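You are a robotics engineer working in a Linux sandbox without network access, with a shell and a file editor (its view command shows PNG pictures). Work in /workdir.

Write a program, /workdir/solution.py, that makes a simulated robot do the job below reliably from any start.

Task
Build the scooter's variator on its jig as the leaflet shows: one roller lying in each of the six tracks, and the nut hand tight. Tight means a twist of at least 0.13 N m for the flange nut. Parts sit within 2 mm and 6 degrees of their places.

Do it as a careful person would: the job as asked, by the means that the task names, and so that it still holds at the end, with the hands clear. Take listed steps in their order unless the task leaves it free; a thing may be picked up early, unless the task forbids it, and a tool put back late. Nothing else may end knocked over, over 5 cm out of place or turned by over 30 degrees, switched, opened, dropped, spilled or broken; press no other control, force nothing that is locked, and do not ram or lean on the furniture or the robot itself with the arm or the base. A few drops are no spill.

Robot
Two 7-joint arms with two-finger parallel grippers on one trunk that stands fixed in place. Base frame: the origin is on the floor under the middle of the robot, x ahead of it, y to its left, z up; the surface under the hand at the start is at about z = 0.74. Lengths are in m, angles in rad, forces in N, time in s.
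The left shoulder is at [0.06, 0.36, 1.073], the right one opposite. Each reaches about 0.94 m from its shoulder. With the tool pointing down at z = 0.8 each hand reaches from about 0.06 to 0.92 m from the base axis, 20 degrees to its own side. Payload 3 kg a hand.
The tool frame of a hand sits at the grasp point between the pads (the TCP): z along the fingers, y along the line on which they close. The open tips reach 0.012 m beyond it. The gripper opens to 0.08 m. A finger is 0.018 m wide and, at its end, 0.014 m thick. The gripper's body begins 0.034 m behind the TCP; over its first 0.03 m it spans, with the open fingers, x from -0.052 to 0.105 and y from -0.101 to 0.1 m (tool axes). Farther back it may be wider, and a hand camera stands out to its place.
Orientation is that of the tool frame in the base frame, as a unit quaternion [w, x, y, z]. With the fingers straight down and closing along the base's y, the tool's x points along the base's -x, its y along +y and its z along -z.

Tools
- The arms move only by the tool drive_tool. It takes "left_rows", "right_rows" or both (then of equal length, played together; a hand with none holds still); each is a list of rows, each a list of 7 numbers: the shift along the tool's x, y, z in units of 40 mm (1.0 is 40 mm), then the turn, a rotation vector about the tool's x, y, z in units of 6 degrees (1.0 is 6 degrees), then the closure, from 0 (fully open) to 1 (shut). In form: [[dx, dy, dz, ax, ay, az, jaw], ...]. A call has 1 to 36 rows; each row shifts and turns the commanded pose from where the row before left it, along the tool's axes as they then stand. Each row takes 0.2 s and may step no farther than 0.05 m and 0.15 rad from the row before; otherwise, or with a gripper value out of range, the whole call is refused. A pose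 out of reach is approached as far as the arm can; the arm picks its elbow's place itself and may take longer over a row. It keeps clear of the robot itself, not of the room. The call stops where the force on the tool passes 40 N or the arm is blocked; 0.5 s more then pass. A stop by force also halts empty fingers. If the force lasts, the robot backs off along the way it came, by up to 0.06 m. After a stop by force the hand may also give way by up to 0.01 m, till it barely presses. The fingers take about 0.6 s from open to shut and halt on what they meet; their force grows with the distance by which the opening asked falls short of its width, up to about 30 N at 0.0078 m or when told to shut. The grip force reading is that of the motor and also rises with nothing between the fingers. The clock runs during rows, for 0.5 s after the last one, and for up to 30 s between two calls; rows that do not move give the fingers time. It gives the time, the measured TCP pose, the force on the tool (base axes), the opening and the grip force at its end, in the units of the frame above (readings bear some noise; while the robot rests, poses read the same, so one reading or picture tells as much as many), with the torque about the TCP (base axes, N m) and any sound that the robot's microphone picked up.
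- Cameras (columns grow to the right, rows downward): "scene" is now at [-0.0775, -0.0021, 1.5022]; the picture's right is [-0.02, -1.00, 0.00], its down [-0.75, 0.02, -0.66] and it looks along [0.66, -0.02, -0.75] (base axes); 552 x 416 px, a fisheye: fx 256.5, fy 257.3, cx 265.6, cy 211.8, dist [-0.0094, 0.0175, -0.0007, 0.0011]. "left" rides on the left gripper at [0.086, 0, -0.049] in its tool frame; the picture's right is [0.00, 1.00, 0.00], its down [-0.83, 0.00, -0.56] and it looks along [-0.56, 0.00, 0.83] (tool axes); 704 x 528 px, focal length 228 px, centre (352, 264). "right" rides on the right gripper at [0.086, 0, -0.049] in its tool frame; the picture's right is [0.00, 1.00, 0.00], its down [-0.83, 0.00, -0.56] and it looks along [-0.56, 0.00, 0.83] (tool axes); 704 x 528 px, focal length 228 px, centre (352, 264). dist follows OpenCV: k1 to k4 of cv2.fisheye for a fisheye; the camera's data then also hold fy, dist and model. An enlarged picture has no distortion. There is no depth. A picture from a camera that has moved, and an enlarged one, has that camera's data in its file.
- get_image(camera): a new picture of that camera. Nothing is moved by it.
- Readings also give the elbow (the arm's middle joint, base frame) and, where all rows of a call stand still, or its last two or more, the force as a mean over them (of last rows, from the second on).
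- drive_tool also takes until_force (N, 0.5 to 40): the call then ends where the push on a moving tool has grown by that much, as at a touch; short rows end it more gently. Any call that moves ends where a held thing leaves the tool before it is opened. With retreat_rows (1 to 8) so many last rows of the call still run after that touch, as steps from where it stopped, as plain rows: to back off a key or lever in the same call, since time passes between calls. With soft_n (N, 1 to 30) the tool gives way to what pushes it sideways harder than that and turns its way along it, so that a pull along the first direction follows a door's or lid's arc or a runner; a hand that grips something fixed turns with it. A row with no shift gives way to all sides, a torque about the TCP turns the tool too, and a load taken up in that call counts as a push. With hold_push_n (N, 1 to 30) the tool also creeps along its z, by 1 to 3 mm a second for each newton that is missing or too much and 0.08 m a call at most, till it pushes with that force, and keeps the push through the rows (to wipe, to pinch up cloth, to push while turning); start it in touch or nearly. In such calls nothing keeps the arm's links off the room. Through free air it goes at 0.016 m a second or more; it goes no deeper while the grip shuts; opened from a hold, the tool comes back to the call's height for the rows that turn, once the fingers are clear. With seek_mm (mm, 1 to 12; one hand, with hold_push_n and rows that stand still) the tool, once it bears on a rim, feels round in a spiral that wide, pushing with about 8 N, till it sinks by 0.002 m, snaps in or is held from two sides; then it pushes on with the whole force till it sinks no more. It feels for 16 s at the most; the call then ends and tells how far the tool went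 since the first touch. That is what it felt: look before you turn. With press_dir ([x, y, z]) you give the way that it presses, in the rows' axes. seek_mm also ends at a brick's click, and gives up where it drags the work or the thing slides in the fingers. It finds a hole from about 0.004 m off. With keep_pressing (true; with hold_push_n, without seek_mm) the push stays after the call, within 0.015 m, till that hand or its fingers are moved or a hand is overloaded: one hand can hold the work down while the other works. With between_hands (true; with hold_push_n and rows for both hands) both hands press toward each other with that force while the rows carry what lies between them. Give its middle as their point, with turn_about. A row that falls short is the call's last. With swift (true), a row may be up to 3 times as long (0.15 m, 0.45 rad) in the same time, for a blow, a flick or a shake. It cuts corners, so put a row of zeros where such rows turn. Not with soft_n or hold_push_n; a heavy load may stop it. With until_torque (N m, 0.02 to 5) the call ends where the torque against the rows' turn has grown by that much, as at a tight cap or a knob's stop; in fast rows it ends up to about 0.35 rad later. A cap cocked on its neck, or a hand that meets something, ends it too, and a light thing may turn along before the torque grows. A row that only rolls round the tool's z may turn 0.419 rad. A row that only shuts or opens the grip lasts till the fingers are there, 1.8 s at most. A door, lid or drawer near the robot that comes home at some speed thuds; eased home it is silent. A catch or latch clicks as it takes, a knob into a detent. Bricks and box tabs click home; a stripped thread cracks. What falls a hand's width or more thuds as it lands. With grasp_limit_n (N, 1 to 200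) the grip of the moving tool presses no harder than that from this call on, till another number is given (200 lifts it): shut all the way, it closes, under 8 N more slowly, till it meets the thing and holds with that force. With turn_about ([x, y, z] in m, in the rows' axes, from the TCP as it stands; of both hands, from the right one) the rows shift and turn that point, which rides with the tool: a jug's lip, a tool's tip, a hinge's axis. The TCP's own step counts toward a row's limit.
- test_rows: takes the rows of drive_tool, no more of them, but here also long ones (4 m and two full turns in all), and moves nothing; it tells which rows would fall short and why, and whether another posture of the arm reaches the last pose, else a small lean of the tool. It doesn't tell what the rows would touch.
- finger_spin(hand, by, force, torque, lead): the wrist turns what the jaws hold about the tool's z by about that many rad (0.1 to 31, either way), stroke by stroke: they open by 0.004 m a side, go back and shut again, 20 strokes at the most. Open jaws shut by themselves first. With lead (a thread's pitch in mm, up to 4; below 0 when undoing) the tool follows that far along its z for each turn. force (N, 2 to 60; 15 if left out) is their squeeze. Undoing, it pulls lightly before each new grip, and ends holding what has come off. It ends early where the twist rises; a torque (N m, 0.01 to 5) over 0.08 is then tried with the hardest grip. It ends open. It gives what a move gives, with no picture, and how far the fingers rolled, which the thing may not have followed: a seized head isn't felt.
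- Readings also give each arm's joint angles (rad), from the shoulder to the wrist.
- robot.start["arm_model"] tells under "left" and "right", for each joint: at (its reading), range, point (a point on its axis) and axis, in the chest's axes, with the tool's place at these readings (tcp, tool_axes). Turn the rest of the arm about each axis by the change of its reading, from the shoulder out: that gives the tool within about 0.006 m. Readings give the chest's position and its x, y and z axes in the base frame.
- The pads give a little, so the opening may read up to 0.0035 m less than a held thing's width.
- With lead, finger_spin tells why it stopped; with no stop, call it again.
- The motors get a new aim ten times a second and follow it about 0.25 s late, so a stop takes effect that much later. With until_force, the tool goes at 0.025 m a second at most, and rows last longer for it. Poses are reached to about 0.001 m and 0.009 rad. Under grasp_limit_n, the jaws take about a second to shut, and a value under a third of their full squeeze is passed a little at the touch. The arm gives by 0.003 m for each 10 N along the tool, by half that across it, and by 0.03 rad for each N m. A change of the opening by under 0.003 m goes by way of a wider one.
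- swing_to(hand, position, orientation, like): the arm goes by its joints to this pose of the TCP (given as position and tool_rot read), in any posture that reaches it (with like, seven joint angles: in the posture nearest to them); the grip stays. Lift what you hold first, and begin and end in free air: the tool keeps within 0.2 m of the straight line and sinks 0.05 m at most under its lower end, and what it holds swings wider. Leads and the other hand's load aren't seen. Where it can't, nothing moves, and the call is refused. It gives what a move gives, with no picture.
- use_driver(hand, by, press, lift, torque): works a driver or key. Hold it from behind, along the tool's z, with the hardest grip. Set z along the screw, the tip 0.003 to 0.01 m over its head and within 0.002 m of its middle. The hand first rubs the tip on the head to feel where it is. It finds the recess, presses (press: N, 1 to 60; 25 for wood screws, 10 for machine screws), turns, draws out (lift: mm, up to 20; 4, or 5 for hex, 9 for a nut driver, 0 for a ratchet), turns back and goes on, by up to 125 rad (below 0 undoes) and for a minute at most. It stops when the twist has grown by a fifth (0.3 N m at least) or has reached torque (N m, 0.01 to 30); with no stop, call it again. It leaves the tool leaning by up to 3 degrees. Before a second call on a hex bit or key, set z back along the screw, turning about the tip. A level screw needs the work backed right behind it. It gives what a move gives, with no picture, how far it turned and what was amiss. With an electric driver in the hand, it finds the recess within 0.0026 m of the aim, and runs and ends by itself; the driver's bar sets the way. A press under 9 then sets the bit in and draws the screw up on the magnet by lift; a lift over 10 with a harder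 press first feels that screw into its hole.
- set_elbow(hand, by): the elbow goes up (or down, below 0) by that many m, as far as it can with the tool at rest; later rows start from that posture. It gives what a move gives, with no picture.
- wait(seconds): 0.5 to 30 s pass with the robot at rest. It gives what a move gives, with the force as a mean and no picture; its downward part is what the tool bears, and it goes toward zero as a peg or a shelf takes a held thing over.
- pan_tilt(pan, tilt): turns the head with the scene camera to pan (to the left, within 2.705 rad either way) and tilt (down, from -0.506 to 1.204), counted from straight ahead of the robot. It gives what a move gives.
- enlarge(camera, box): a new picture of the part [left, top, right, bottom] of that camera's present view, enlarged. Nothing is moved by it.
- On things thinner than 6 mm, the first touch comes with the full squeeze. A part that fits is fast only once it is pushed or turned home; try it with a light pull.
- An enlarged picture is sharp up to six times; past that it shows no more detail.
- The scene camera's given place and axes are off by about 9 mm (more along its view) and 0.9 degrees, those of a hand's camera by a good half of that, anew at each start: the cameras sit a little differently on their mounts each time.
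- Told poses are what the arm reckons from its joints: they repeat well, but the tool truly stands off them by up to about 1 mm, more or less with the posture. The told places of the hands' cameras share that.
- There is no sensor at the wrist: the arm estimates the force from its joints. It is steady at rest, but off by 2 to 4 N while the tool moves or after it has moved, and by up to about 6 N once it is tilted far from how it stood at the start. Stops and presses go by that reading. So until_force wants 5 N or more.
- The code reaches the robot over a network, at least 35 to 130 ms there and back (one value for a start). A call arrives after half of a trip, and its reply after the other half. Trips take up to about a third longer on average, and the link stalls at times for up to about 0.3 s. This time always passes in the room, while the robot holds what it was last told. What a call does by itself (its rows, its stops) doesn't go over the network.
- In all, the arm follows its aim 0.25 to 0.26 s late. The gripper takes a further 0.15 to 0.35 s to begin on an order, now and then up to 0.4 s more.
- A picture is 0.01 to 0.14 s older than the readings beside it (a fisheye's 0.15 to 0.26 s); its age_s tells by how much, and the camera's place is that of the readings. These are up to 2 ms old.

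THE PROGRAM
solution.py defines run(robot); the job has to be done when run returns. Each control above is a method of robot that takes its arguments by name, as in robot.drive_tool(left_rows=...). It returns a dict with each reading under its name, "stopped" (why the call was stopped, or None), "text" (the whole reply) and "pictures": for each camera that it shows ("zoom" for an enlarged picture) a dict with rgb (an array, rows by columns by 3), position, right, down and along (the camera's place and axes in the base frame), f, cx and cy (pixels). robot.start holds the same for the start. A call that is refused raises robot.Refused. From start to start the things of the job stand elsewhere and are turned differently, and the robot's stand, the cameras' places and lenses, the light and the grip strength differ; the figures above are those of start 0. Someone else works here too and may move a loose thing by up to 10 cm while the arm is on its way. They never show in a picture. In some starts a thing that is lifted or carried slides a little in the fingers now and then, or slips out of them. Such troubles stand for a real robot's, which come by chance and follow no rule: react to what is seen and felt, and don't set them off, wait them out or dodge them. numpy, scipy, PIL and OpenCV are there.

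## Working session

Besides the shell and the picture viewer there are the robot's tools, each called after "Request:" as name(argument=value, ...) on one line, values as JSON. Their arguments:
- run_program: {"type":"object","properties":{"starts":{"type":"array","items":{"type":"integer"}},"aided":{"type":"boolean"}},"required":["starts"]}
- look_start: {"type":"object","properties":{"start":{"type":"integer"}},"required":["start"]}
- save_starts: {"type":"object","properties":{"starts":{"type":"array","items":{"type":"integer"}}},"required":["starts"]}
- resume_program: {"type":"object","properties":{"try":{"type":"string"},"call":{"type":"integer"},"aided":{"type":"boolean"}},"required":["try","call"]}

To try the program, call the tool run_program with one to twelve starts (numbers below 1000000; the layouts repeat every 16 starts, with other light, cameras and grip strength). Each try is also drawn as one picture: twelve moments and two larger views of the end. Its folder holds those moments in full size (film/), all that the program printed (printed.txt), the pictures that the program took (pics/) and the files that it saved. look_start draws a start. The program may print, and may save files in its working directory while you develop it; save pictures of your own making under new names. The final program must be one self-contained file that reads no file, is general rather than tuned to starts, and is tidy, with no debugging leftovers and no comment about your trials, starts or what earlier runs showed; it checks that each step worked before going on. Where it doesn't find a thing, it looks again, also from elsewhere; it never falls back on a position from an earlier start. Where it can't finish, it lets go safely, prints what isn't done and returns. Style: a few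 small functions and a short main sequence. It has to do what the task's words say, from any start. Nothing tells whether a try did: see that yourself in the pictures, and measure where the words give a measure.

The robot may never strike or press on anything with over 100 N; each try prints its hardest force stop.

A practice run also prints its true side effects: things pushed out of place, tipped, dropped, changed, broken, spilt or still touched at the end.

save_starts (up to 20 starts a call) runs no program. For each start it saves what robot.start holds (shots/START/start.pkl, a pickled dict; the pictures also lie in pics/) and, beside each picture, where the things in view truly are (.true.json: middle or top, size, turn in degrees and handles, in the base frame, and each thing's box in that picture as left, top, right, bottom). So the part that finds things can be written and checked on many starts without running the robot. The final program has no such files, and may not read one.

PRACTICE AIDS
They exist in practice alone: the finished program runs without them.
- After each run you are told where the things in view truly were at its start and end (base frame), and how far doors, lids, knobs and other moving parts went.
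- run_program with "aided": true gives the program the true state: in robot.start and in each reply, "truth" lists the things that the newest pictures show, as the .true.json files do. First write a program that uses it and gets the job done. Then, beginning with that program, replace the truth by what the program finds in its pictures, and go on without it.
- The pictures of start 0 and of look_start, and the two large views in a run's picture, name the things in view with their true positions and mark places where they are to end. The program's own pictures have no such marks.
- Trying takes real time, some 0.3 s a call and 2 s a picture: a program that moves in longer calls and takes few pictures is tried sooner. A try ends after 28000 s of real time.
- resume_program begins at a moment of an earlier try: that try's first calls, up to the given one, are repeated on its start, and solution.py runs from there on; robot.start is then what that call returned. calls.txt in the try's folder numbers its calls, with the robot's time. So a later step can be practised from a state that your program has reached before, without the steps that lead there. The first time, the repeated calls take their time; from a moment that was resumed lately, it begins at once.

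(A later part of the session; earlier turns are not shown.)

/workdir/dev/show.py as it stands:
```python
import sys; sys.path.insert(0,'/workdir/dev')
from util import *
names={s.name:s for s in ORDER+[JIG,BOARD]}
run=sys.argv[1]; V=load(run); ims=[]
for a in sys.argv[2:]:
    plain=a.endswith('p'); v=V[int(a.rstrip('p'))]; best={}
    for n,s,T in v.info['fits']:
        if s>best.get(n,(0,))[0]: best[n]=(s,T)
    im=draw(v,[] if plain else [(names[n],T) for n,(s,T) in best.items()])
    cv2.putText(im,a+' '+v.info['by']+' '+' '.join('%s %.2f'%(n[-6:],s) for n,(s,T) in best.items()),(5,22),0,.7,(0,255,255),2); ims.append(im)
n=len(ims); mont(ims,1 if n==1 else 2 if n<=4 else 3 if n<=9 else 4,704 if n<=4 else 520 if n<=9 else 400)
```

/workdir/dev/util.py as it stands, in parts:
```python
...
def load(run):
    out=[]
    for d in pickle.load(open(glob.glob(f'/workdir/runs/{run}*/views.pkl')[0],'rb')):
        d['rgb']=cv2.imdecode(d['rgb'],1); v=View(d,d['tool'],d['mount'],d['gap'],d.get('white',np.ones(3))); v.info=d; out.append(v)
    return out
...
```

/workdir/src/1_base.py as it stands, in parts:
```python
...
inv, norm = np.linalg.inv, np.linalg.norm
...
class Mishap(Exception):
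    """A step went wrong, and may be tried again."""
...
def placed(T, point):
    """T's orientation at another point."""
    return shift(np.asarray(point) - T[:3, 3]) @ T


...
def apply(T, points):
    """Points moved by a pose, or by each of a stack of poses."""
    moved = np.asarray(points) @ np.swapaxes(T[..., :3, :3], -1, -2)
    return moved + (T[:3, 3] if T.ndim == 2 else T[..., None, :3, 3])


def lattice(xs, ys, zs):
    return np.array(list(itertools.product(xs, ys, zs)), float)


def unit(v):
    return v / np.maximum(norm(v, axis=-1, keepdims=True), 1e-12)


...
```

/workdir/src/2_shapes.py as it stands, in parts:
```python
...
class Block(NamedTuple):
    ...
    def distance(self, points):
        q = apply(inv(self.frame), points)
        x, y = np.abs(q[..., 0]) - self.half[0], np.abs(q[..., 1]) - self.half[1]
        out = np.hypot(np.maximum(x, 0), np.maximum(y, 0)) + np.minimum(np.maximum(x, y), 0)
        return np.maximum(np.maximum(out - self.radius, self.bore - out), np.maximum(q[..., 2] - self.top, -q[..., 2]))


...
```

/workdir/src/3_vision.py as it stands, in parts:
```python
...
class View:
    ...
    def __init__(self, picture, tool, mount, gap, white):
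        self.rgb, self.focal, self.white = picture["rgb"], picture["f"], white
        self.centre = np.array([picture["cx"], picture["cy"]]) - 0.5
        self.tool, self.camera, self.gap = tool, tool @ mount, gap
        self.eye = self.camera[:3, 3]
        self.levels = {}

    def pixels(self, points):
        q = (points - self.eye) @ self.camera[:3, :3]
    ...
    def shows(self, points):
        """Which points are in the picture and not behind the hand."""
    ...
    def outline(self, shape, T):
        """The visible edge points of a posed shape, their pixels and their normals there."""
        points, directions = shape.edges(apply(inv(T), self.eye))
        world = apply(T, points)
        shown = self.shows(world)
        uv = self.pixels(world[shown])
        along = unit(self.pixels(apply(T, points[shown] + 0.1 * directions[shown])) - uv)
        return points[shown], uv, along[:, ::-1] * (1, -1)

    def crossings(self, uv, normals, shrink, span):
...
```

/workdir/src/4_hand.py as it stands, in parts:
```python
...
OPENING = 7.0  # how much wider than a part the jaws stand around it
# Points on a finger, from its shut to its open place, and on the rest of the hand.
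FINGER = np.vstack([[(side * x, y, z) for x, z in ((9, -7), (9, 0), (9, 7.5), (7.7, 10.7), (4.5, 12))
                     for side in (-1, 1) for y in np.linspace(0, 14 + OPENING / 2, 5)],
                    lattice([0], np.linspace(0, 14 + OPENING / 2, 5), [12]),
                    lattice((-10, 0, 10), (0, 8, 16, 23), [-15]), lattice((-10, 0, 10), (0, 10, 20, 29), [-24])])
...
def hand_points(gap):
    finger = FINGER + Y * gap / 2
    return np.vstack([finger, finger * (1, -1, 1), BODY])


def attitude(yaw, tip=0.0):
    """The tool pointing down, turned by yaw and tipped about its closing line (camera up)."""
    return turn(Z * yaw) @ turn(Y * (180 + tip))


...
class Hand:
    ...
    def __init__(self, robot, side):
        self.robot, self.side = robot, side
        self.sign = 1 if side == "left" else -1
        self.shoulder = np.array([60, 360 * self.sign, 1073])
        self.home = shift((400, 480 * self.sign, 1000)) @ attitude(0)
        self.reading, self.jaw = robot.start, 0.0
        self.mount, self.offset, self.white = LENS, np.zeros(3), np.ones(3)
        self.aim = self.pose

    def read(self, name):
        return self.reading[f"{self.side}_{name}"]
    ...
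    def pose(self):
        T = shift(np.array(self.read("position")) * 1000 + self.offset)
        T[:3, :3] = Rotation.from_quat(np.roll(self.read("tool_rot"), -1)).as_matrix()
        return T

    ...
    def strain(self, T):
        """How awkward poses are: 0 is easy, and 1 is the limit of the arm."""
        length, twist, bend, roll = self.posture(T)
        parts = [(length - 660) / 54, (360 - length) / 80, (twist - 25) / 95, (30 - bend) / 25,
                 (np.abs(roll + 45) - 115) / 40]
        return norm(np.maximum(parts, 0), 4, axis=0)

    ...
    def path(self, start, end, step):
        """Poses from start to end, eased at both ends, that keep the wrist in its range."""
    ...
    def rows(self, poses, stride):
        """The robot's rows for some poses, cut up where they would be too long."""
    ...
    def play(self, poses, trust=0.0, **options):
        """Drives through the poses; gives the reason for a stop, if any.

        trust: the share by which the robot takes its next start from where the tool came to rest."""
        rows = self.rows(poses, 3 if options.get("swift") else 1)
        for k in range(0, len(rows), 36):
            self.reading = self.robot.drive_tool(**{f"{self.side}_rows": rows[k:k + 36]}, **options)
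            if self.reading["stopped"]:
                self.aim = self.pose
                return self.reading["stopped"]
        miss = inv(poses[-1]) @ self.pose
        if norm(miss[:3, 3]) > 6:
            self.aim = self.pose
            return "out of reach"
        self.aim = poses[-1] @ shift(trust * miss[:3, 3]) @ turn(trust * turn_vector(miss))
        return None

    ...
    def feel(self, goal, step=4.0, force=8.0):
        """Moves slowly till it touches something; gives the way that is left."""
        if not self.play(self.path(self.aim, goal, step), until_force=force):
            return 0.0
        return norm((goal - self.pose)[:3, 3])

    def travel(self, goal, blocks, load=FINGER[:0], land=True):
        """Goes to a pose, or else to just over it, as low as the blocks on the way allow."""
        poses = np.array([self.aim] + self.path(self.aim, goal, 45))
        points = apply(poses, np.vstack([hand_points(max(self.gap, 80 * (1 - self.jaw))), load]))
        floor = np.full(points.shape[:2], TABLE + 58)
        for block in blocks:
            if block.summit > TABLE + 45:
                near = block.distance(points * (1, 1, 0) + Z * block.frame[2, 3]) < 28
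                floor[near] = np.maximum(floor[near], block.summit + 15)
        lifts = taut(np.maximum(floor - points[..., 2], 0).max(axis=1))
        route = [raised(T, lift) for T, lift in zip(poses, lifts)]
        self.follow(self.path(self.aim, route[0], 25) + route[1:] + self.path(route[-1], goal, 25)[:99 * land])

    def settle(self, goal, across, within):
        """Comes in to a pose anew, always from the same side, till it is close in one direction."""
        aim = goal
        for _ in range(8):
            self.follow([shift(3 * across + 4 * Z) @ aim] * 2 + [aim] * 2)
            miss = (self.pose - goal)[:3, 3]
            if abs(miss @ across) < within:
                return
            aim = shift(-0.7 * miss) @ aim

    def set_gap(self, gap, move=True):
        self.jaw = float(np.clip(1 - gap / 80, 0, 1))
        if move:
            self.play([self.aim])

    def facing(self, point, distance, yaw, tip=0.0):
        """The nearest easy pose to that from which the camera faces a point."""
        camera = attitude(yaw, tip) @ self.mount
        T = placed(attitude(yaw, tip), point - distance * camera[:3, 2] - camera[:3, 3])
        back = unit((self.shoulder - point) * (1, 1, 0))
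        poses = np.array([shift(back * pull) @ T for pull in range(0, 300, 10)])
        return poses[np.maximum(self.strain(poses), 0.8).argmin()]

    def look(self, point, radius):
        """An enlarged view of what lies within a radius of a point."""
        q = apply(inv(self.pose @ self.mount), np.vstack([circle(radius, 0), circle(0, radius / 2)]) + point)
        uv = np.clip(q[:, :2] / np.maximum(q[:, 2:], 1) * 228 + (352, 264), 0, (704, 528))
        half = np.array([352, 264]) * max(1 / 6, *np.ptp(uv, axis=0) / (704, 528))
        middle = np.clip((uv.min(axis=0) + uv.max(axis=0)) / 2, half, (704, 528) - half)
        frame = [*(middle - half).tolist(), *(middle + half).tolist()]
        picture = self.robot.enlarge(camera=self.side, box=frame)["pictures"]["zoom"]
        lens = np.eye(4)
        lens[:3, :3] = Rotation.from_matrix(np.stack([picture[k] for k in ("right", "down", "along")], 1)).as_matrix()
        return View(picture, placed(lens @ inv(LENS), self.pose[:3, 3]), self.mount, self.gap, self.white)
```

View /tmp/m.png

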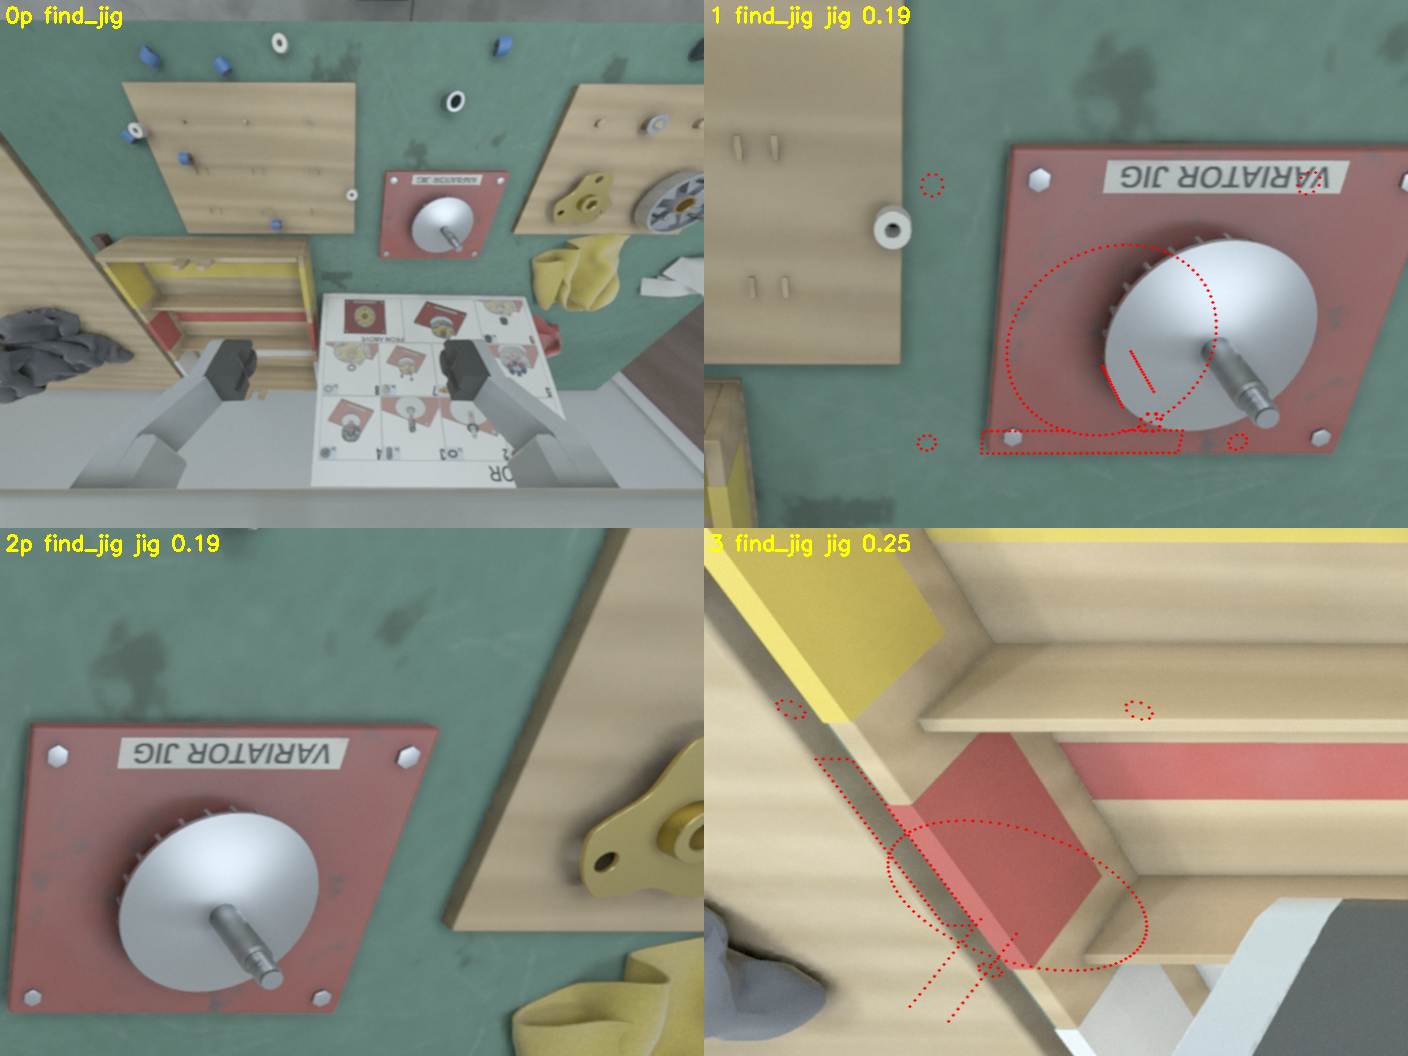

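```bash
cd /workdir; export OMP_NUM_THREADS=1; grep -E "PICK roller|settle|fit fit_roller|set_gap<let_go<fit_roller|c[0-9]+ +confirm roller|held  ?\[" runs/017_start0/log.txt | awk '$1>225 && $1<410' | cut -c1-160;  python3 dev/show.py 017_start0 88p 89p 90p 98p 99p 100p 103p 104p 105p
```

```text
 234.0 c151  PICK roller right cost 0.72 w 13 lean 15 tip 15 -> lean 0 tip 0 goal [702.77 -32.82 831.84] ax[-0.73  0.68  0.  ] yaw -132.8 held [ 0.  0. 12.]
 245.4 c157    held [-1.09 -0.01 12.94] change [-1.09 -0.01  0.94] [-0.7   0.02 -0.58]
 246.5 c159    fit fit_roller 78 roller 0.52 [703.67 -32.51 832.22] ax[-0.73  0.68  0.  ] yaw -132.9
 248.4 c160      r settle<fit_roller<build_in 5 [697.6 -28.5 845. ] err [ 0.25 -0.17  0.09] 0.2 gap 12.2 F [-0.5  0.   0.7] Mz -0.01 st 0.00  
 250.0 c161      r settle<fit_roller<build_in 5 [697.5 -28.6 845.5] err [ 0.32 -0.39  0.65] 0.3 gap 12.2 F [0.1 0.4 1.1] Mz 0.06 st 0.00  
 251.6 c162      r settle<fit_roller<build_in 5 [697.5 -28.3 844.3] err [ 0.42 -0.28 -0.14] 0.3 gap 12.2 F [0.3 0.2 1.2] Mz -0.11 st 0.00  
 253.0 c163      r set_gap<let_go<fit_roller 1 [697.5 -28.3 844.3] err [ 0.3  -0.19 -0.1 ] 0.3 gap 16.2 F [0.3 0.  1. ] Mz -0.10 st 0.00  
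 254.6 c166  confirm roller 0.44 [-0.06 -0.36  0.04] [0.06 0.06 1.76]
 261.2 c168  PICK roller right cost 0.69 w 13 lean 2 tip -0 -> lean 0 tip 0 goal [689.08 -10.26 831.87] ax[ 0.22  0.98 -0.  ] yaw 167.2 held [ 0.  0. 12.]
 279.8 c174    held [-0.89 -0.14 12.24] change [-0.89 -0.14  0.24] [ 0.98 -0.   -0.49]
 280.9 c176    fit fit_roller 83 roller 0.50 [689.42 -10.19 831.93] ax[0.23 0.97 0.  ] yaw 166.9
 282.8 c177      r settle<fit_roller<build_in 5 [689.7  -3.8 843.8] err [ 0.21  0.09 -0.34] 0.2 gap 12.2 F [ 0.8 -0.4  1.4] Mz -0.01 st 0.00  
 284.0 c178      r set_gap<let_go<fit_roller 1 [689.7  -3.8 843.9] err [ 0.15  0.06 -0.14] 0.1 gap 16.2 F [ 0.7 -0.4  1.6] Mz -0.02 st 0.00  
 285.6 c181  confirm roller 0.52 [-0.27  0.16  0.87] [-0.02  0.01 -0.74]
 290.1 c183  PICK roller right cost 0.89 w 13 lean 15 tip 15 -> lean 0 tip -0 goal [713.82  16.22 831.65] ax[-0.95 -0.3   0.  ] yaw -72.7 held [ 0.  0. 12.]
 303.0 c189    held [-0.44 -0.07 13.4 ] change [-0.44 -0.07  1.4 ] [-0.83  0.02  0.19]
 304.2 c191    fit fit_roller 88 roller 0.37 [713.5   15.62 832.69] ax[-0.96 -0.3   0.  ] yaw -72.8
 306.0 c192      r settle<fit_roller<build_in 5 [707.6  14.  845.4] err [0.39 0.   0.26] 0.2 gap 12.2 F [-0.1  0.4  1.3] Mz -0.06 st 0.00  
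 307.6 c193      r settle<fit_roller<build_in 5 [706.7  13.9 845.2] err [-0.24 -0.09  0.25] 0.2 gap 12.2 F [0.  0.  1.3] Mz 0.15 st 0.00  
 309.2 c194      r settle<fit_roller<build_in 5 [707.6  14.1 845.3] err [0.3  0.04 0.39] 0.3 gap 12.2 F [ 0.1 -0.1  1.8] Mz -0.09 st 0.00  
 310.8 c195      r settle<fit_roller<build_in 5 [707.2  14.  844.6] err [ 0.17  0.01 -0.2 ] 0.3 gap 12.2 F [-0.9  0.9  1.2] Mz 0.00 st 0.00  
 312.1 c196      r set_gap<let_go<fit_roller 1 [707.2  14.  844.6] err [ 0.12  0.01 -0.14] 0.6 gap 16.2 F [-0.6  0.8  1.3] Mz 0.04 st 0.00  
 313.7 c199  confirm roller 0.39 [0.29 0.04 6.45] [ 0.11 -0.35 -1.3 ]
 317.1 c201  PICK roller right cost 2.86 w 13 lean 30 tip 30 -> lean 0 tip 0 goal [728.4  -31.22 831.82] ax[-0.96 -0.3   0.  ] yaw -72.8 held [ 0.  0. 12.]
 329.4 c207    held [-0.    0.02 11.85] change [-0.    0.02 -0.15] [-0.62 -0.   -0.18]
 330.5 c209    fit fit_roller 93 roller 0.57 [728.47 -30.85 832.71] ax[-0.96 -0.29  0.  ] yaw -72.9
 332.3 c210      r settle<fit_roller<build_in 5 [722.2 -32.9 843.4] err [ 0.18  0.07 -0.37] 0.2 gap 12.2 F [-0.4  0.4  1.5] Mz -0.18 st 0.00  
 334.1 c211      r settle<fit_roller<build_in 5 [721.8 -32.8 843.4] err [-0.09  0.22 -0.63] 0.2 gap 12.2 F [-0.4 -0.3  1.6] Mz 0.02 st 0.00  
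 335.6 c212      r settle<fit_roller<build_in 5 [722.1 -32.8 844.4] err [0.06 0.35 0.11] 0.2 gap 12.2 F [-0.6 -0.1  1.5] Mz -0.10 st 0.00  
 337.1 c213      r set_gap<let_go<fit_roller 1 [722.  -32.8 844.5] err [-0.06  0.24  0.18] 0.1 gap 16.2 F [-0.4 -0.2  1.7] Mz -0.07 st 0.00  
 338.7 c216  confirm roller 0.55 [ 0.09 -0.59  0.56] [-0.03  0.08  0.88]
 353.9 c220  PICK roller left cost 5.36 w 13 lean 15 tip 15 -> lean 0 tip -0 goal [726.86  13.35 832.04] ax[ 0.73 -0.68 -0.  ] yaw 47.2 held [ 4.5  0.  12. ]
 365.8 c226    held [ 4.32 -0.23 12.49] change [-0.18 -0.23  0.49] [ 2.4   0.06 -0.01]
 366.9 c228    fit fit_roller 98 roller 0.59 [727.22  13.4  833.02] ax[ 0.74 -0.68 -0.  ] yaw 47.3
 368.8 c229      l settle<fit_roller<build_in 5 [729.    5.9 844.5] err [0.33 0.62 0.17] 0.4 gap 12.3 F [-0.3 -0.4 -0.7] Mz 0.13 st 0.03  
 370.4 c230      l settle<fit_roller<build_in 5 [728.7   5.4 844.4] err [0.26 0.55 0.2 ] 0.2 gap 12.3 F [-1.   0.1 -0.4] Mz 0.08 st 0.02  
 371.5 c231      l set_gap<let_go<fit_roller 1 [728.7   5.4 844.4] err [0.18 0.38 0.14] 0.2 gap 16.3 F [-0.9  0.  -0.3] Mz 0.08 st 0.02  
 373.1 c234  confirm roller 0.20 [-0.46  0.45  5.95] [0.02 0.02 4.16]
 383.3 c237  PICK roller right cost 5.04 w 13 lean 15 tip -15 -> lean 0 tip 0 goal [737.64 -21.61 831.95] ax[0.22 0.97 0.  ] yaw 167.1 held [ 0.  0. 12.]
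 393.6 c243    held [ 0.81 -0.26 11.94] change [ 0.81 -0.26 -0.06] [ 2.1   0.01 -0.16]
 394.8 c245    fit fit_roller 103 roller 0.18 [738.15 -21.86 832.17] ax[ 0.22  0.98 -0.  ] yaw 167.2
 396.6 c246      r settle<fit_roller<build_in 5 [740.2 -15.1 843.1] err [-0.09  0.54 -0.4 ] 0.3 gap 12.2 F [0.5 0.2 1.8] Mz -0.07 st 0.20  
 398.2 c247      r settle<fit_roller<build_in 5 [740.  -16.  843.3] err [-0.36  0.01 -0.48] 0.3 gap 12.2 F [ 0.4 -0.4  1.3] Mz -0.16 st 0.19  
 399.8 c248      r settle<fit_roller<build_in 5 [741.  -16.3 843.6] err [ 0.44 -0.54 -0.31] 0.4 gap 12.2 F [-0.5  0.1  1.2] Mz -0.12 st 0.23  
 401.4 c249      r settle<fit_roller<build_in 5 [740.5 -15.3 843.5] err [ 0.43 -0.   -0.34] 0.4 gap 12.2 F [-0.1  0.2  1.5] Mz -0.15 st 0.23  
 403.0 c250      r settle<fit_roller<build_in 5 [740.3 -15.  844.2] err [0.38 0.53 0.36] 0.2 gap 12.2 F [-0.3 -0.5  1.2] Mz 0.03 st 0.20  
 404.6 c251      r settle<fit_roller<build_in 5 [739.4 -15.8 842.9] err [-0.52  0.18 -0.45] 0.2 gap 12.2 F [-0.2  0.3  0.1] Mz -0.07 st 0.18  
 406.2 c252      r settle<fit_roller<build_in 5 [740.7 -15.7 843.9] err [0.15 0.16 0.13] 0.2 gap 12.2 F [-0.6  0.1  1.2] Mz -0.12 st 0.20  
 407.4 c253      r set_gap<let_go<fit_roller 1 [740.7 -15.8 843.9] err [0.11 0.02 0.09] 0.5 gap 16.2 F [-0.2 -0.4  0.9] Mz -0.10 st 0.18  
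 409.0 c256  confirm roller 0.30 [-0.19 -0.81  6.99] [ 0.17 -0.04 -1.82]
```

View /tmp/m.png

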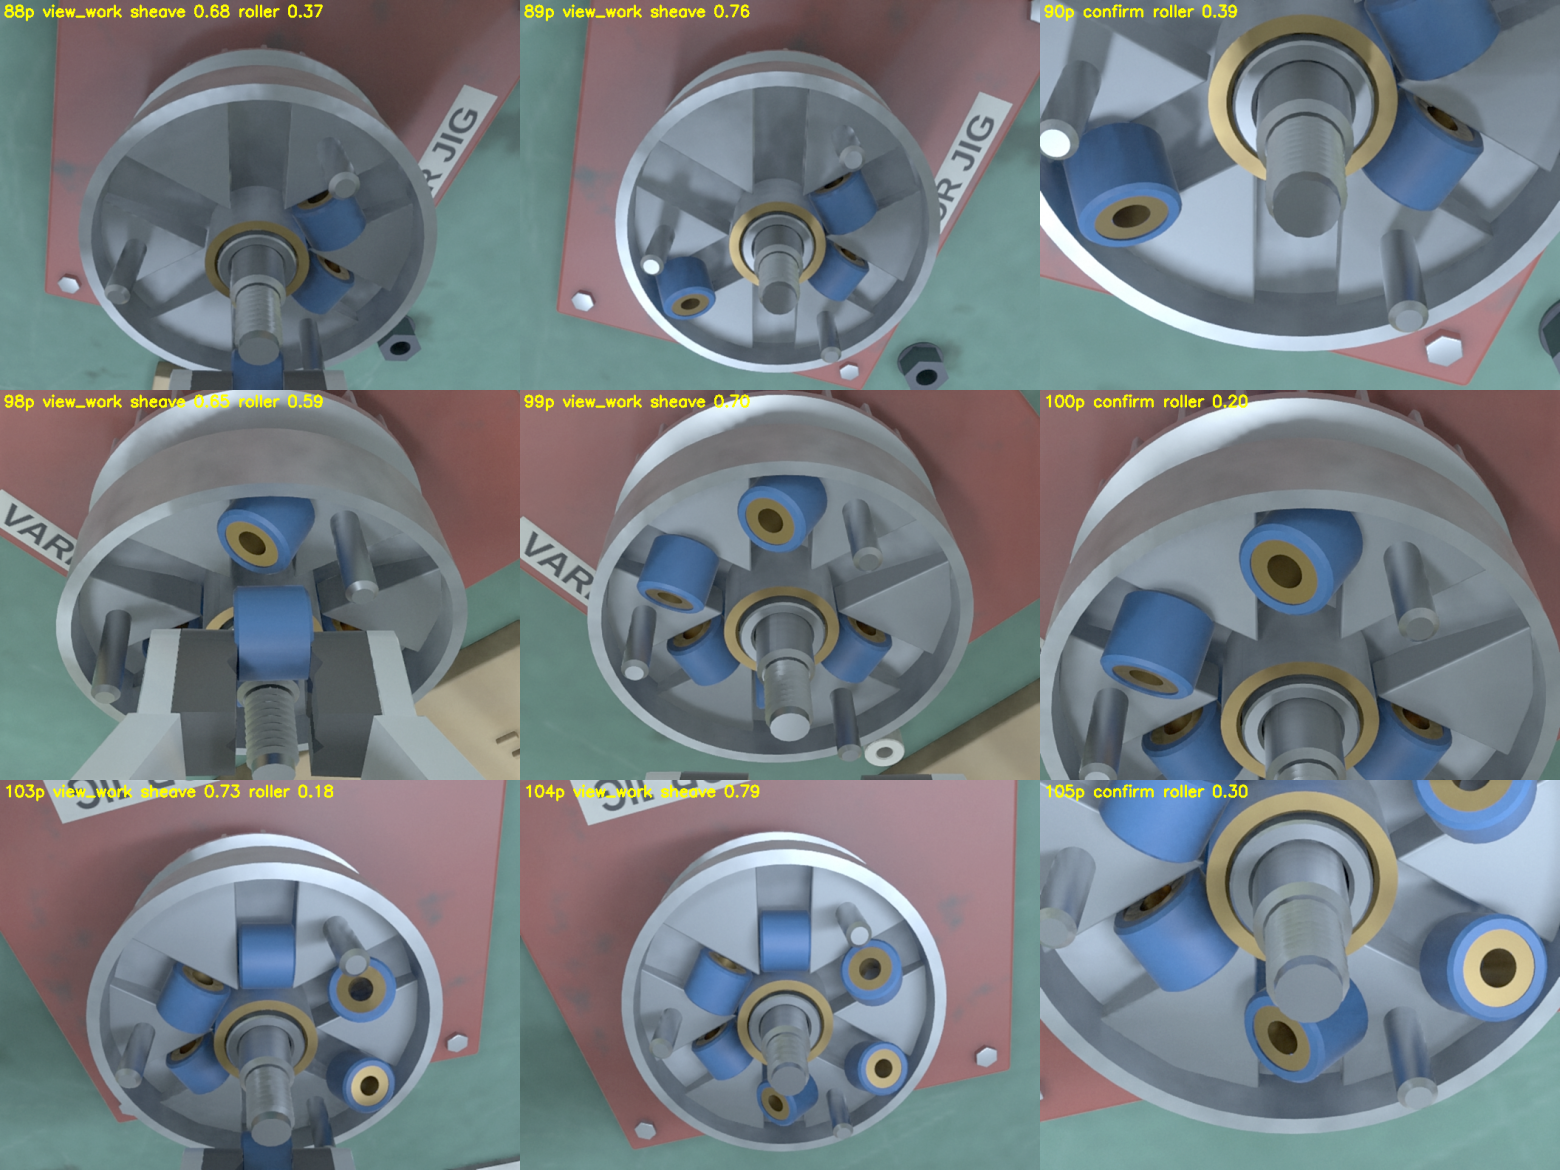

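```bash
cd /workdir; export OMP_NUM_THREADS=1; awk '$1>=510 && $1<=553' runs/017_start2/log.txt | grep -v "fit confirm" | cut -c1-150; python3 dev/show.py 017_start2 103 104 105 106 108 110
```

```text
 515.4 c278      r travel<inspect<fetch 20 [ 740.2 -180.5  810.6] err [-0.22 -1.35  0.56] 0.3 gap 22.0 F [0.3 0.  2.6] Mz 0.18 st 0.00  
 515.4 c279    look 102 right inspect [ 739.61 -185.75  747.65] 32.75
 515.4 c279  inspect guide bush 0.69 [ 740.14 -186.26  740.63] ax[ 0. -0.  1.] yaw -1.1 moved [ 0.54 -0.52  0.48]
 515.4 c279  PICK guide bush right cost 2.66 w 15.50 lean 0 tip -0 -> lean 0 tip -0 goal [743.24 -85.51 814.28] ax[-0.  0.  1.] yaw 32.1 held [ 4.5  0
 517.6 c280      r travel<pick<pick 4 [ 740.1 -182.3  795.4] err [-0.19 -0.5   0.22] 0.2 gap 22.0 F [0.4 0.  0.6] Mz 0.24 st 0.00  
 519.9 c281      r feel<pick<pick 8 [ 740.5 -181.8  760.6] err [ 0.25 -0.    0.42] 0.2 gap 22.0 F [0.5 0.8 2.4] Mz 0.06 st 0.00  
 521.1 c282      r set_gap<pick<pick 1 [ 740.2 -182.4  760.2] err [-0.05 -0.6   0.02] 0.4 gap 14.4 F [1.1 0.2 1.8] Mz -0.01 st 0.00  
 522.6 c283      r move<pick<pick 4 [ 740.8 -182.7  780.5] err [ 0.53 -0.9   0.32] 0.4 gap 14.4 F [-0.9  1.4  1.2] Mz 0.06 st 0.00  
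 526.6 c284      r travel<carry<lower 16 [747.1 -83.2 851. ] err [ 0.06 -0.09 -0.33] 0.3 gap 14.4 F [-0.1 -1.   1.4] Mz 0.01 st 0.00  
 526.6 c285    look 103 right regard [743.28 -85.57 838.96] 16.08
 526.6 c285    fit regard 103 guide bush 0.65 [743.6  -85.47 830.89] ax[0.01 0.   1.  ] yaw 31.7
 526.6 c285    held [ 4.12 -0.1  12.57] change [-0.38 -0.1   0.57] [-0.14  0.34  0.06]
 527.9 c286      r move<lower<fit_bush 2 [747.2 -84.2 852.4] err [ 0.62 -0.97  0.48] 0.2 gap 14.4 F [ 0.6 -0.5  3.1] Mz 0.17 st 0.00  
 529.4 c287      r feel<lower<fit_bush 5 [747.1 -83.9 845.7] err [ 0.52 -0.67 11.28] 0.2 gap 14.4 F [ 1.7 -0.1  2.1] Mz 0.11 st 0.00 STOP stopped in r
 530.5 c288      r move<lower<fit_bush 2 [746.4 -82.4 852.5] err [-0.18  0.83  0.58] 0.4 gap 14.4 F [0.9 0.6 1.7] Mz -0.03 st 0.00  
 530.5 c289    look 104 right regard [743.04 -84.69 839.87] 16.08
 530.5 c289    fit regard 104 guide bush 0.62 [742.62 -84.94 832.28] ax[0.03 0.02 1.  ] yaw 31.7
 530.5 c289    held [ 4.32 -0.09 12.66] change [0.2  0.01 0.09] [-0.07  2.42  0.04]
 531.7 c290      r move<lower<fit_bush 2 [745.5 -83.3 852.6] err [-0.79  0.1   0.42] 0.2 gap 14.4 F [ 0.6 -1.3  3. ] Mz -0.03 st 0.00  
 533.2 c291      r feel<lower<fit_bush 5 [746.6 -83.3 846.4] err [ 0.31  0.1  11.72] 0.2 gap 14.4 F [0.1 1.1 0. ] Mz 0.05 st 0.00 STOP stopped in row 
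 534.2 c292      r move<lower<fit_bush 2 [745.5 -83.  851.6] err [-0.79  0.4  -0.58] 0.5 gap 14.4 F [1.  0.2 0.8] Mz 0.17 st 0.00  
 534.2 c293    look 105 right regard [742.42 -85.15 838.72] 16.08
 534.2 c293    fit regard 105 guide bush 0.60 [742.38 -85.23 831.24] ax[0.   0.01 1.  ] yaw 31.6
 534.2 c293    held [ 4.38 -0.1  12.63] change [ 0.06 -0.01 -0.03] [0.02 0.15 0.13]
 535.5 c294      r move<lower<fit_bush 2 [747.1 -83.3 852.3] err [-0.2   0.08  0.13] 0.1 gap 14.4 F [0.3 0.4 1.1] Mz 0.27 st 0.00  
 537.0 c295      r feel<lower<fit_bush 5 [746.9 -83.5 846.8] err [-0.4  -0.12 12.13] 0.1 gap 14.4 F [ 0. -1.  3.] Mz 0.12 st 0.00 STOP stopped in row 
 538.0 c296      r move<lower<fit_bush 2 [747.  -83.4 851.9] err [-0.3  -0.02 -0.27] 0.1 gap 14.4 F [ 1.6 -0.9  1.7] Mz 0.17 st 0.00  
 538.0 c297    look 106 right regard [743.92 -85.5  839.02] 16.08
 538.0 c297    fit regard 106 guide bush 0.67 [743.82 -85.54 831.5 ] ax[0.01 0.   1.  ] yaw 32.0
 538.0 c297    held [ 4.43 -0.1  12.65] change [ 0.05 -0.    0.02] [-0.04  0.51  0.06]
 539.2 c298      r move<lower<fit_bush 2 [745.8 -83.1 852.4] err [0.57 0.3  0.18] 0.1 gap 14.4 F [ 0.7 -0.3  2.1] Mz 0.10 st 0.00  
 541.2 c299      r feel<lower<fit_bush 5 [745.6 -82.9 839. ] err [0.37 0.5  4.28] 0.1 gap 14.4 F [ 0.7 -0.9  3.3] Mz 0.21 st 0.00 STOP stopped in row 
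 542.5 c300      r move<lower<fit_bush 3 [745.1 -83.6 851.8] err [-0.13 -0.2  -0.42] 0.1 gap 14.4 F [1.7 0.8 2.4] Mz 0.08 st 0.00  
 542.5 c301    look 107 right regard [742.09 -85.72 838.87] 16.08
 542.5 c301    fit regard 107 guide bush 0.66 [742.11 -85.76 831.36] ax[-0.  0.  1.] yaw 32.0
 542.5 c301    held [ 4.42 -0.1  12.66] change [-0.01  0.    0.01] [ 0.03 -0.02  0.06]
 543.7 c302      r move<lower<fit_bush 2 [746.  -82.8 851.5] err [-0.23 -0.39 -0.73] 0.2 gap 14.4 F [1.8 0.9 2. ] Mz 0.16 st 0.00  
 545.1 c303      r feel<lower<fit_bush 5 [746.5 -82.5 846.2] err [ 0.27 -0.09 11.47] 0.2 gap 14.4 F [0.7 0.6 1.9] Mz 0.12 st 0.00 STOP stopped in row 
 546.1 c304      r move<lower<fit_bush 2 [745.9 -83.  852.8] err [-0.33 -0.59  0.57] 0.3 gap 14.4 F [0.8 1.4 2.2] Mz 0.03 st 0.00  
 546.1 c305    look 108 right regard [742.95 -85.07 839.84] 16.08
 546.1 c305    fit regard 108 guide bush 0.67 [742.71 -85.24 832.29] ax[0.02 0.01 1.  ] yaw 32.3
 546.1 c305    held [ 4.54 -0.11 12.71] change [ 0.13 -0.    0.05] [-0.04  1.39  0.07]
 547.3 c306      r move<lower<fit_bush 2 [745.8 -84.8 852.6] err [-0.26 -0.31  0.23] 0.3 gap 14.4 F [0.7 1.7 1.4] Mz 0.04 st 0.00  
 549.0 c307      r feel<lower<fit_bush 5 [745.9 -84.7 835.7] err [-0.16 -0.21  0.83] 0.3 gap 14.4 F [0.1 1.  2.9] Mz 0.11 st 0.00  
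 550.5 c308      r set_gap<let_go<lower 1 [745.8 -84.6 835.5] err [-0.26 -0.11  0.63] 0.3 gap 21.5 F [-0.7  0.8  2. ] Mz 0.03 st 0.00  
 552.2 c309      r move<let_go<lower 5 [745.9 -85.1 879.8] err [-0.16 -0.61 -0.07] 0.3 gap 21.5 F [-0.4  1.4  1.7] Mz 0.03 st 0.00  
 552.2 c310    look 109 right view_work [765.11 -60.98 810.  ] 58
 552.2 c310    fit refit 109 sliding sheave 0.44 [765.45 -61.12 789.31] ax[-0.  0.  1.] yaw 108.5
 552.2 c311    look 110 right confirm [743.24 -85.5  821.78] 22.08
 552.2 c311  confirm guide bush 0.69 [-0.16 -0.83  0.25] [ 0.13 -0.04 -0.29]
 552.2 c311  CHOOSE cpu 0.45 ('right', np.float64(1.9), array([ 543.85, -395.45,  747.63]), False)
```

View /tmp/m.png

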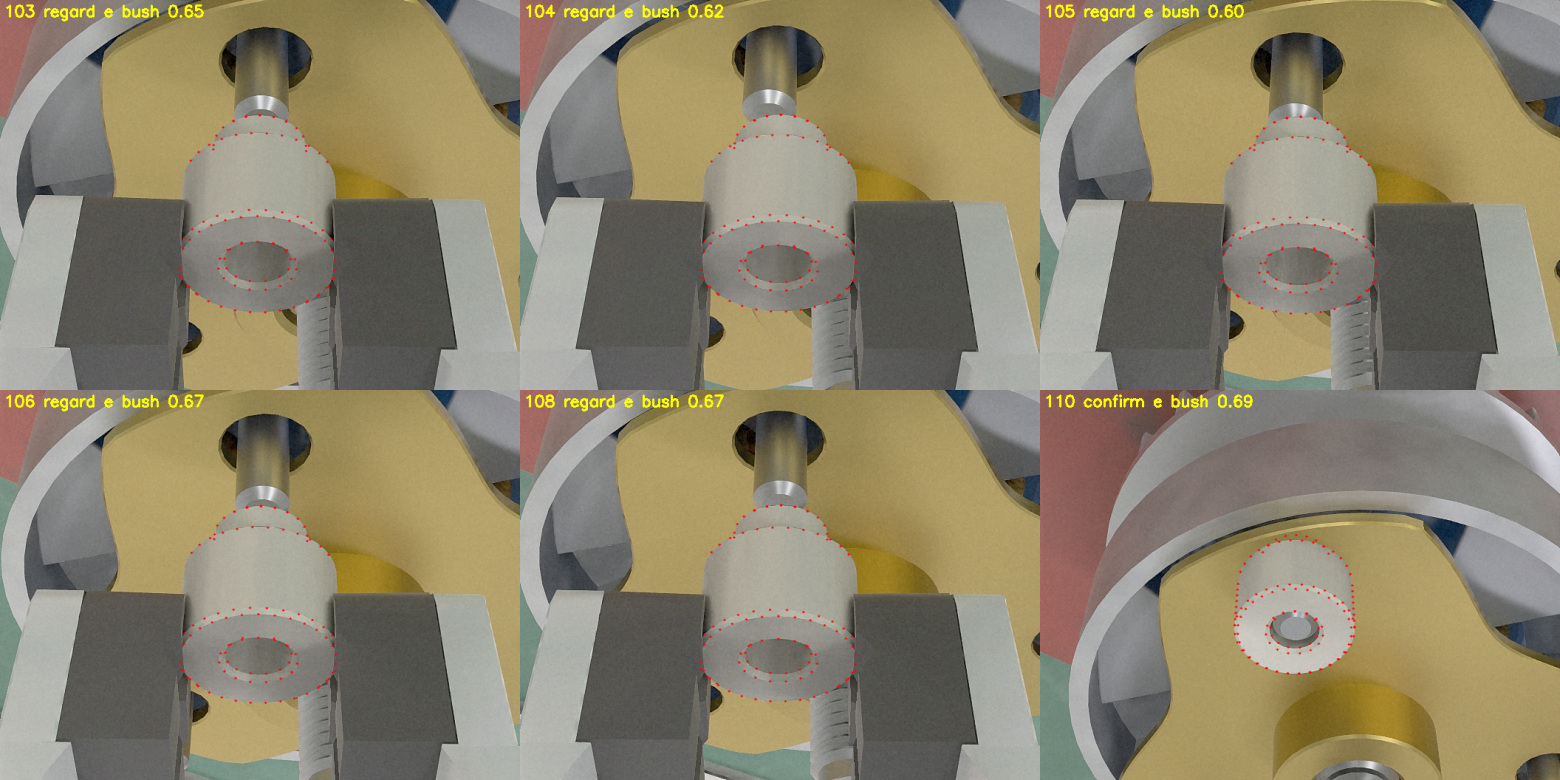

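```bash
cd /workdir; export OMP_NUM_THREADS=1; grep -E "fit (calibrate|find_jig)|mount" runs/017_start2/log.txt | awk '{k=$5; if(k==p||$3=="mount")print; p=k}' | cut -c1-150; N=$(grep "look.*calibrate" runs/017_start2/log.txt | head -6 | awk '{print $4}'); python3 dev/show.py 017_start2 $N
```

```text
  30.0 c21     fit calibrate 13 jig 0.89 [768.37 -60.16 735.9 ] ax[-0.01  0.    1.  ] yaw -0.5
  33.9 c23     fit calibrate 14 jig 0.76 [766.13 -61.49 735.3 ] ax[0.   0.01 1.  ] yaw -0.4
  37.4 c25     fit calibrate 15 jig 0.93 [764.76 -64.08 735.85] ax[0.   0.01 1.  ] yaw -0.4
  43.7 c27     fit calibrate 16 jig 0.88 [763.64 -58.8  735.63] ax[-0. -0.  1.] yaw -0.3
  47.7 c29     fit calibrate 17 jig 0.86 [765.93 -61.49 735.14] ax[ 0.   -0.01  1.  ] yaw -0.3
  50.4 c31     fit calibrate 18 jig 0.88 [764.51 -61.78 735.36] ax[ 0. -0.  1.] yaw -0.3
  50.4 c31   mount [ 0.94  2.87 -4.  ] [-0.28 -0.08 -0.35] jig [765.11 -60.98 740.74] ax[0. 0. 1.] yaw -0.1 [0.26 0.1  0.12 0.37 0.08 0.19]
  77.1 c48     fit calibrate 28 jig 0.90 [770.34 -56.96 741.45] ax[-0.01 -0.01  1.  ] yaw 0.3
  80.9 c50     fit calibrate 29 jig 0.83 [765.26 -53.93 739.2 ] ax[ 0.01 -0.01  1.  ] yaw -0.1
  84.4 c52     fit calibrate 30 jig 0.83 [759.48 -56.25 740.1 ] ax[0.01 0.   1.  ] yaw 0.2
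  90.7 c54     fit calibrate 31 jig 0.87 [766.56 -65.51 740.92] ax[-0.01  0.01  1.  ] yaw 0.1
  94.4 c56     fit calibrate 32 jig 0.84 [761.34 -64.27 738.31] ax[-0.    0.01  1.  ] yaw -0.3
  97.1 c58     fit calibrate 33 jig 0.86 [759.3  -61.65 739.49] ax[0.   0.01 1.  ] yaw -0.0
  97.1 c58   mount [1.95 3.75 1.49] [-0.03  0.56  0.43] jig [764.87 -59.84 740.53] ax[0. 0. 1.] yaw -0.1 [0.06 0.1  0.05 0.1  0.08 0.08]
```

View /tmp/m.png

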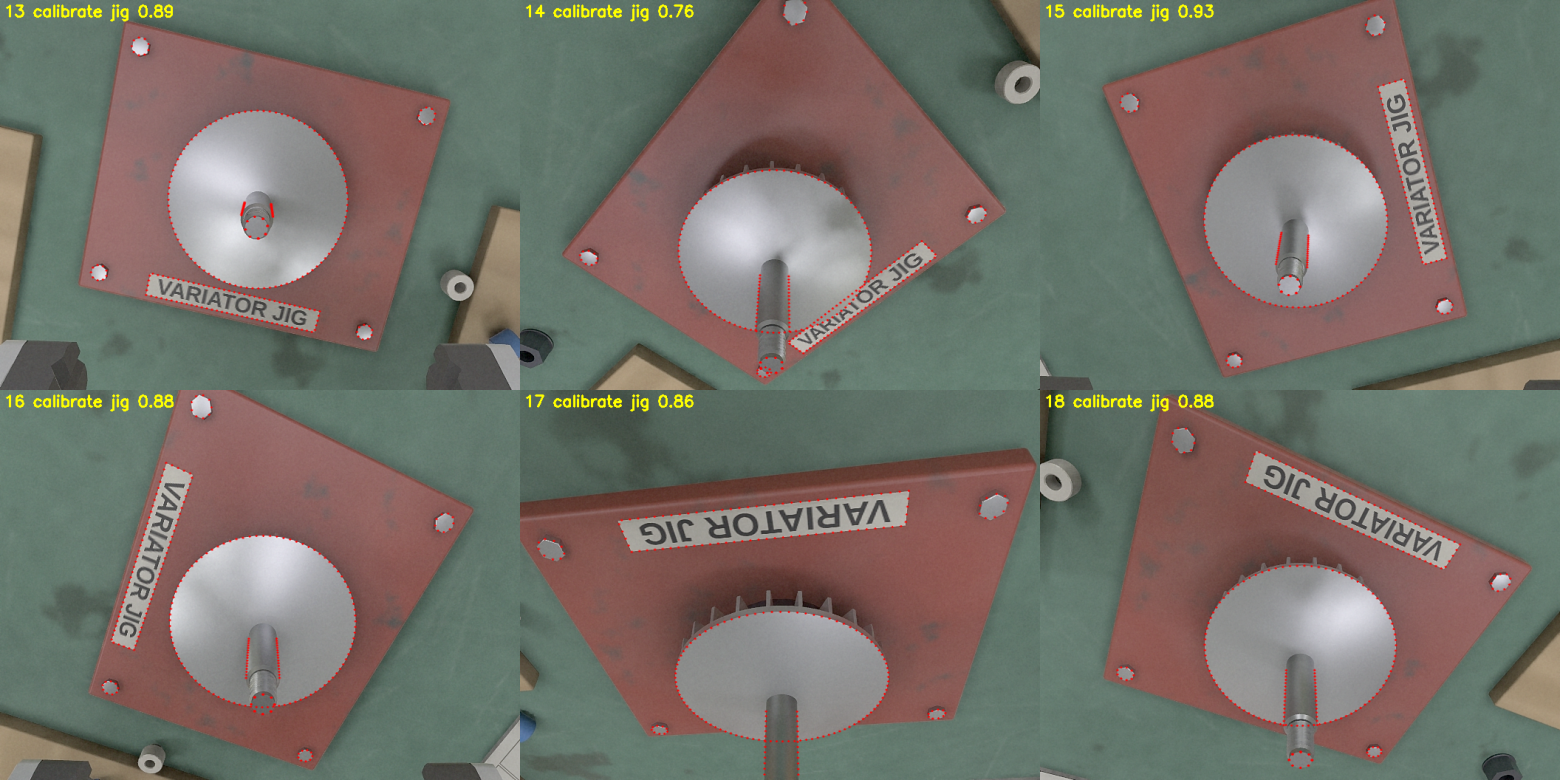

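```bash
cd /workdir; cp -r src /workdir/dev/src_v1; grep -h "fit regard" runs/017_*/log.txt | awk '{n=$6; s=$7; if ($7 !~ /^[0-9]/) {n=$7; s=$8}; a[n]=a[n]" "s} END{for(k in a) print k, a[k]}' | cut -c1-220
python3 - <<'E'
import re
def sub(f,a,b,c=1):
    s=open(f).read(); assert s.count(a)>=1,(f,a); open(f,'w').write(s.replace(a,b) if c==0 else s.replace(a,b,c))
# ---- vision: screens
f='src/3_vision.py'
sub(f,'''        self.levels = {}

    def pixels''','''        self.levels, self.screens = {}, []  # screens: blocks that may hide what is looked for

    def pixels''')
sub(f,'''        shown = self.shows(world)
        uv =''','''        shown = self.shows(world)
        if self.screens:
            sight = world[:, None] + unit(self.eye - world)[:, None] * np.arange(1.5, 60, 2)[:, None]
            shown &= np.min([block.distance(sight) for block in self.screens], axis=(0, 2)) > 0
        uv =''')
# ---- hand
f='src/4_hand.py'
sub(f,'''FINGER = np.vstack([[(side * x, y, z) for x, z in ((9, -7), (9, 0), (9, 7.5), (7.7, 10.7), (4.5, 12))
                     for side in (-1, 1) for y in np.linspace(0, 14 + OPENING / 2, 5)],
                    lattice([0], np.linspace(0, 14 + OPENING / 2, 5), [12]),''','''FINGER = np.vstack([[(side * x, y, z) for x, z in ((9, -7), (9, -2), (9, 3), (9, 7.5), (7.7, 10.7), (4.5, 12))
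                     for side in (-1, 1) for y in np.linspace(0, 14 + OPENING / 2, 6)],
                    lattice([0], np.linspace(0, 14 + OPENING / 2, 6), [12]),''')
sub(f,'''        self.aim = self.pose

    def read''','''        self.aim, self.load = self.pose, None  # load: the part that it holds, in the tool's frame

    def read''')
sub(f,'''            self.reading = self.robot.drive_tool(**{f"{self.side}_rows": rows[k:k + 36]}, **options)
            if''','''            self.reading = self.robot.drive_tool(**{f"{self.side}_rows": rows[k:k + 36]}, **options)
            if self.load and self.gap < 5:
                name, self.load = self.load.shape.name, None
                raise Mishap(f"the {name} has slipped out of the fingers")
            if''')
sub(f,'''        """Moves slowly till it touches something; gives the way that is left."""
        if not self.play(self.path(self.aim, goal, step), until_force=force):
            return 0.0
        return norm((goal - self.pose)[:3, 3])

    def travel(self, goal, blocks, load=FINGER[:0], land=True):''','''        """Goes down slowly till it touches something; gives the height that is left."""
        self.play(self.path(self.aim, goal, step), until_force=force)
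        return self.pose[2, 3] - goal[2, 3]

    def travel(self, goal, blocks, land=True):''')
sub(f,'''        points = apply(poses, np.vstack([hand_points(max(self.gap, 80 * (1 - self.jaw))), load]))
''','''        points = hand_points(max(self.gap, 80 * (1 - self.jaw)))
        points = apply(poses, np.vstack([points, self.load.corners]) if self.load else points)
''')
sub(f,'''self.path(route[-1], goal, 25)[:99 * land])''','''(self.path(route[-1], goal, 25) if land else []))''')
s=open(f).read()
a=s.index('    def settle('); b=s.index('    def set_gap(')
s=s[:a]+s[b:]
a=s.index('    def facing('); b=s.index('    def look(')
s=s[:a]+'''    def viewing(self, eye, attitudes):
        """An easy pose, in one of some attitudes, that brings the camera as near to a point as may be."""
        back = unit((self.shoulder - eye) * (1, 1, 0))
        poses = np.array([placed(T, eye + back * pull - (T @ self.mount)[:3, 3])
                          for pull in range(0, 300, 10) for T in attitudes])
        return poses[np.maximum(self.strain(poses), 0.8).argmin()]

    def facing(self, point, distance, yaw, tip=0.0):
        """The same for a camera that faces a point from a distance."""
        return self.viewing(point - distance * (attitude(yaw, tip) @ self.mount)[:3, 2], [attitude(yaw, tip)])

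'''+s[b:]
open(f,'w').write(s)
E
sed -n 1,60p src/5_bench.py >/dev/null
```

```text
nut  0.70 0.68
washer  0.63 0.67
sheave  0.79 0.69 0.73
plate  0.70 0.66 0.56
bush  0.68 0.61 0.66 0.66 0.67 0.65 0.68 0.66 0.68 0.69 0.68 0.68 0.67 0.68 0.71 0.74 0.71 0.69 0.69 0.65 0.63 0.61 0.59 0.64 0.65 0.62 0.60 0.67 0.66 0.67 0.65 0.60
roller  0.65 0.60 0.59 0.64 0.59 0.48 0.54 0.55 0.57 0.55 0.55 0.71 0.47 0.52 0.62 0.63 0.59 0.62 0.49
shim  0.78 0.66 0.64
sleeve  0.76 0.63 0.66 0.66 0.66 0.66
```

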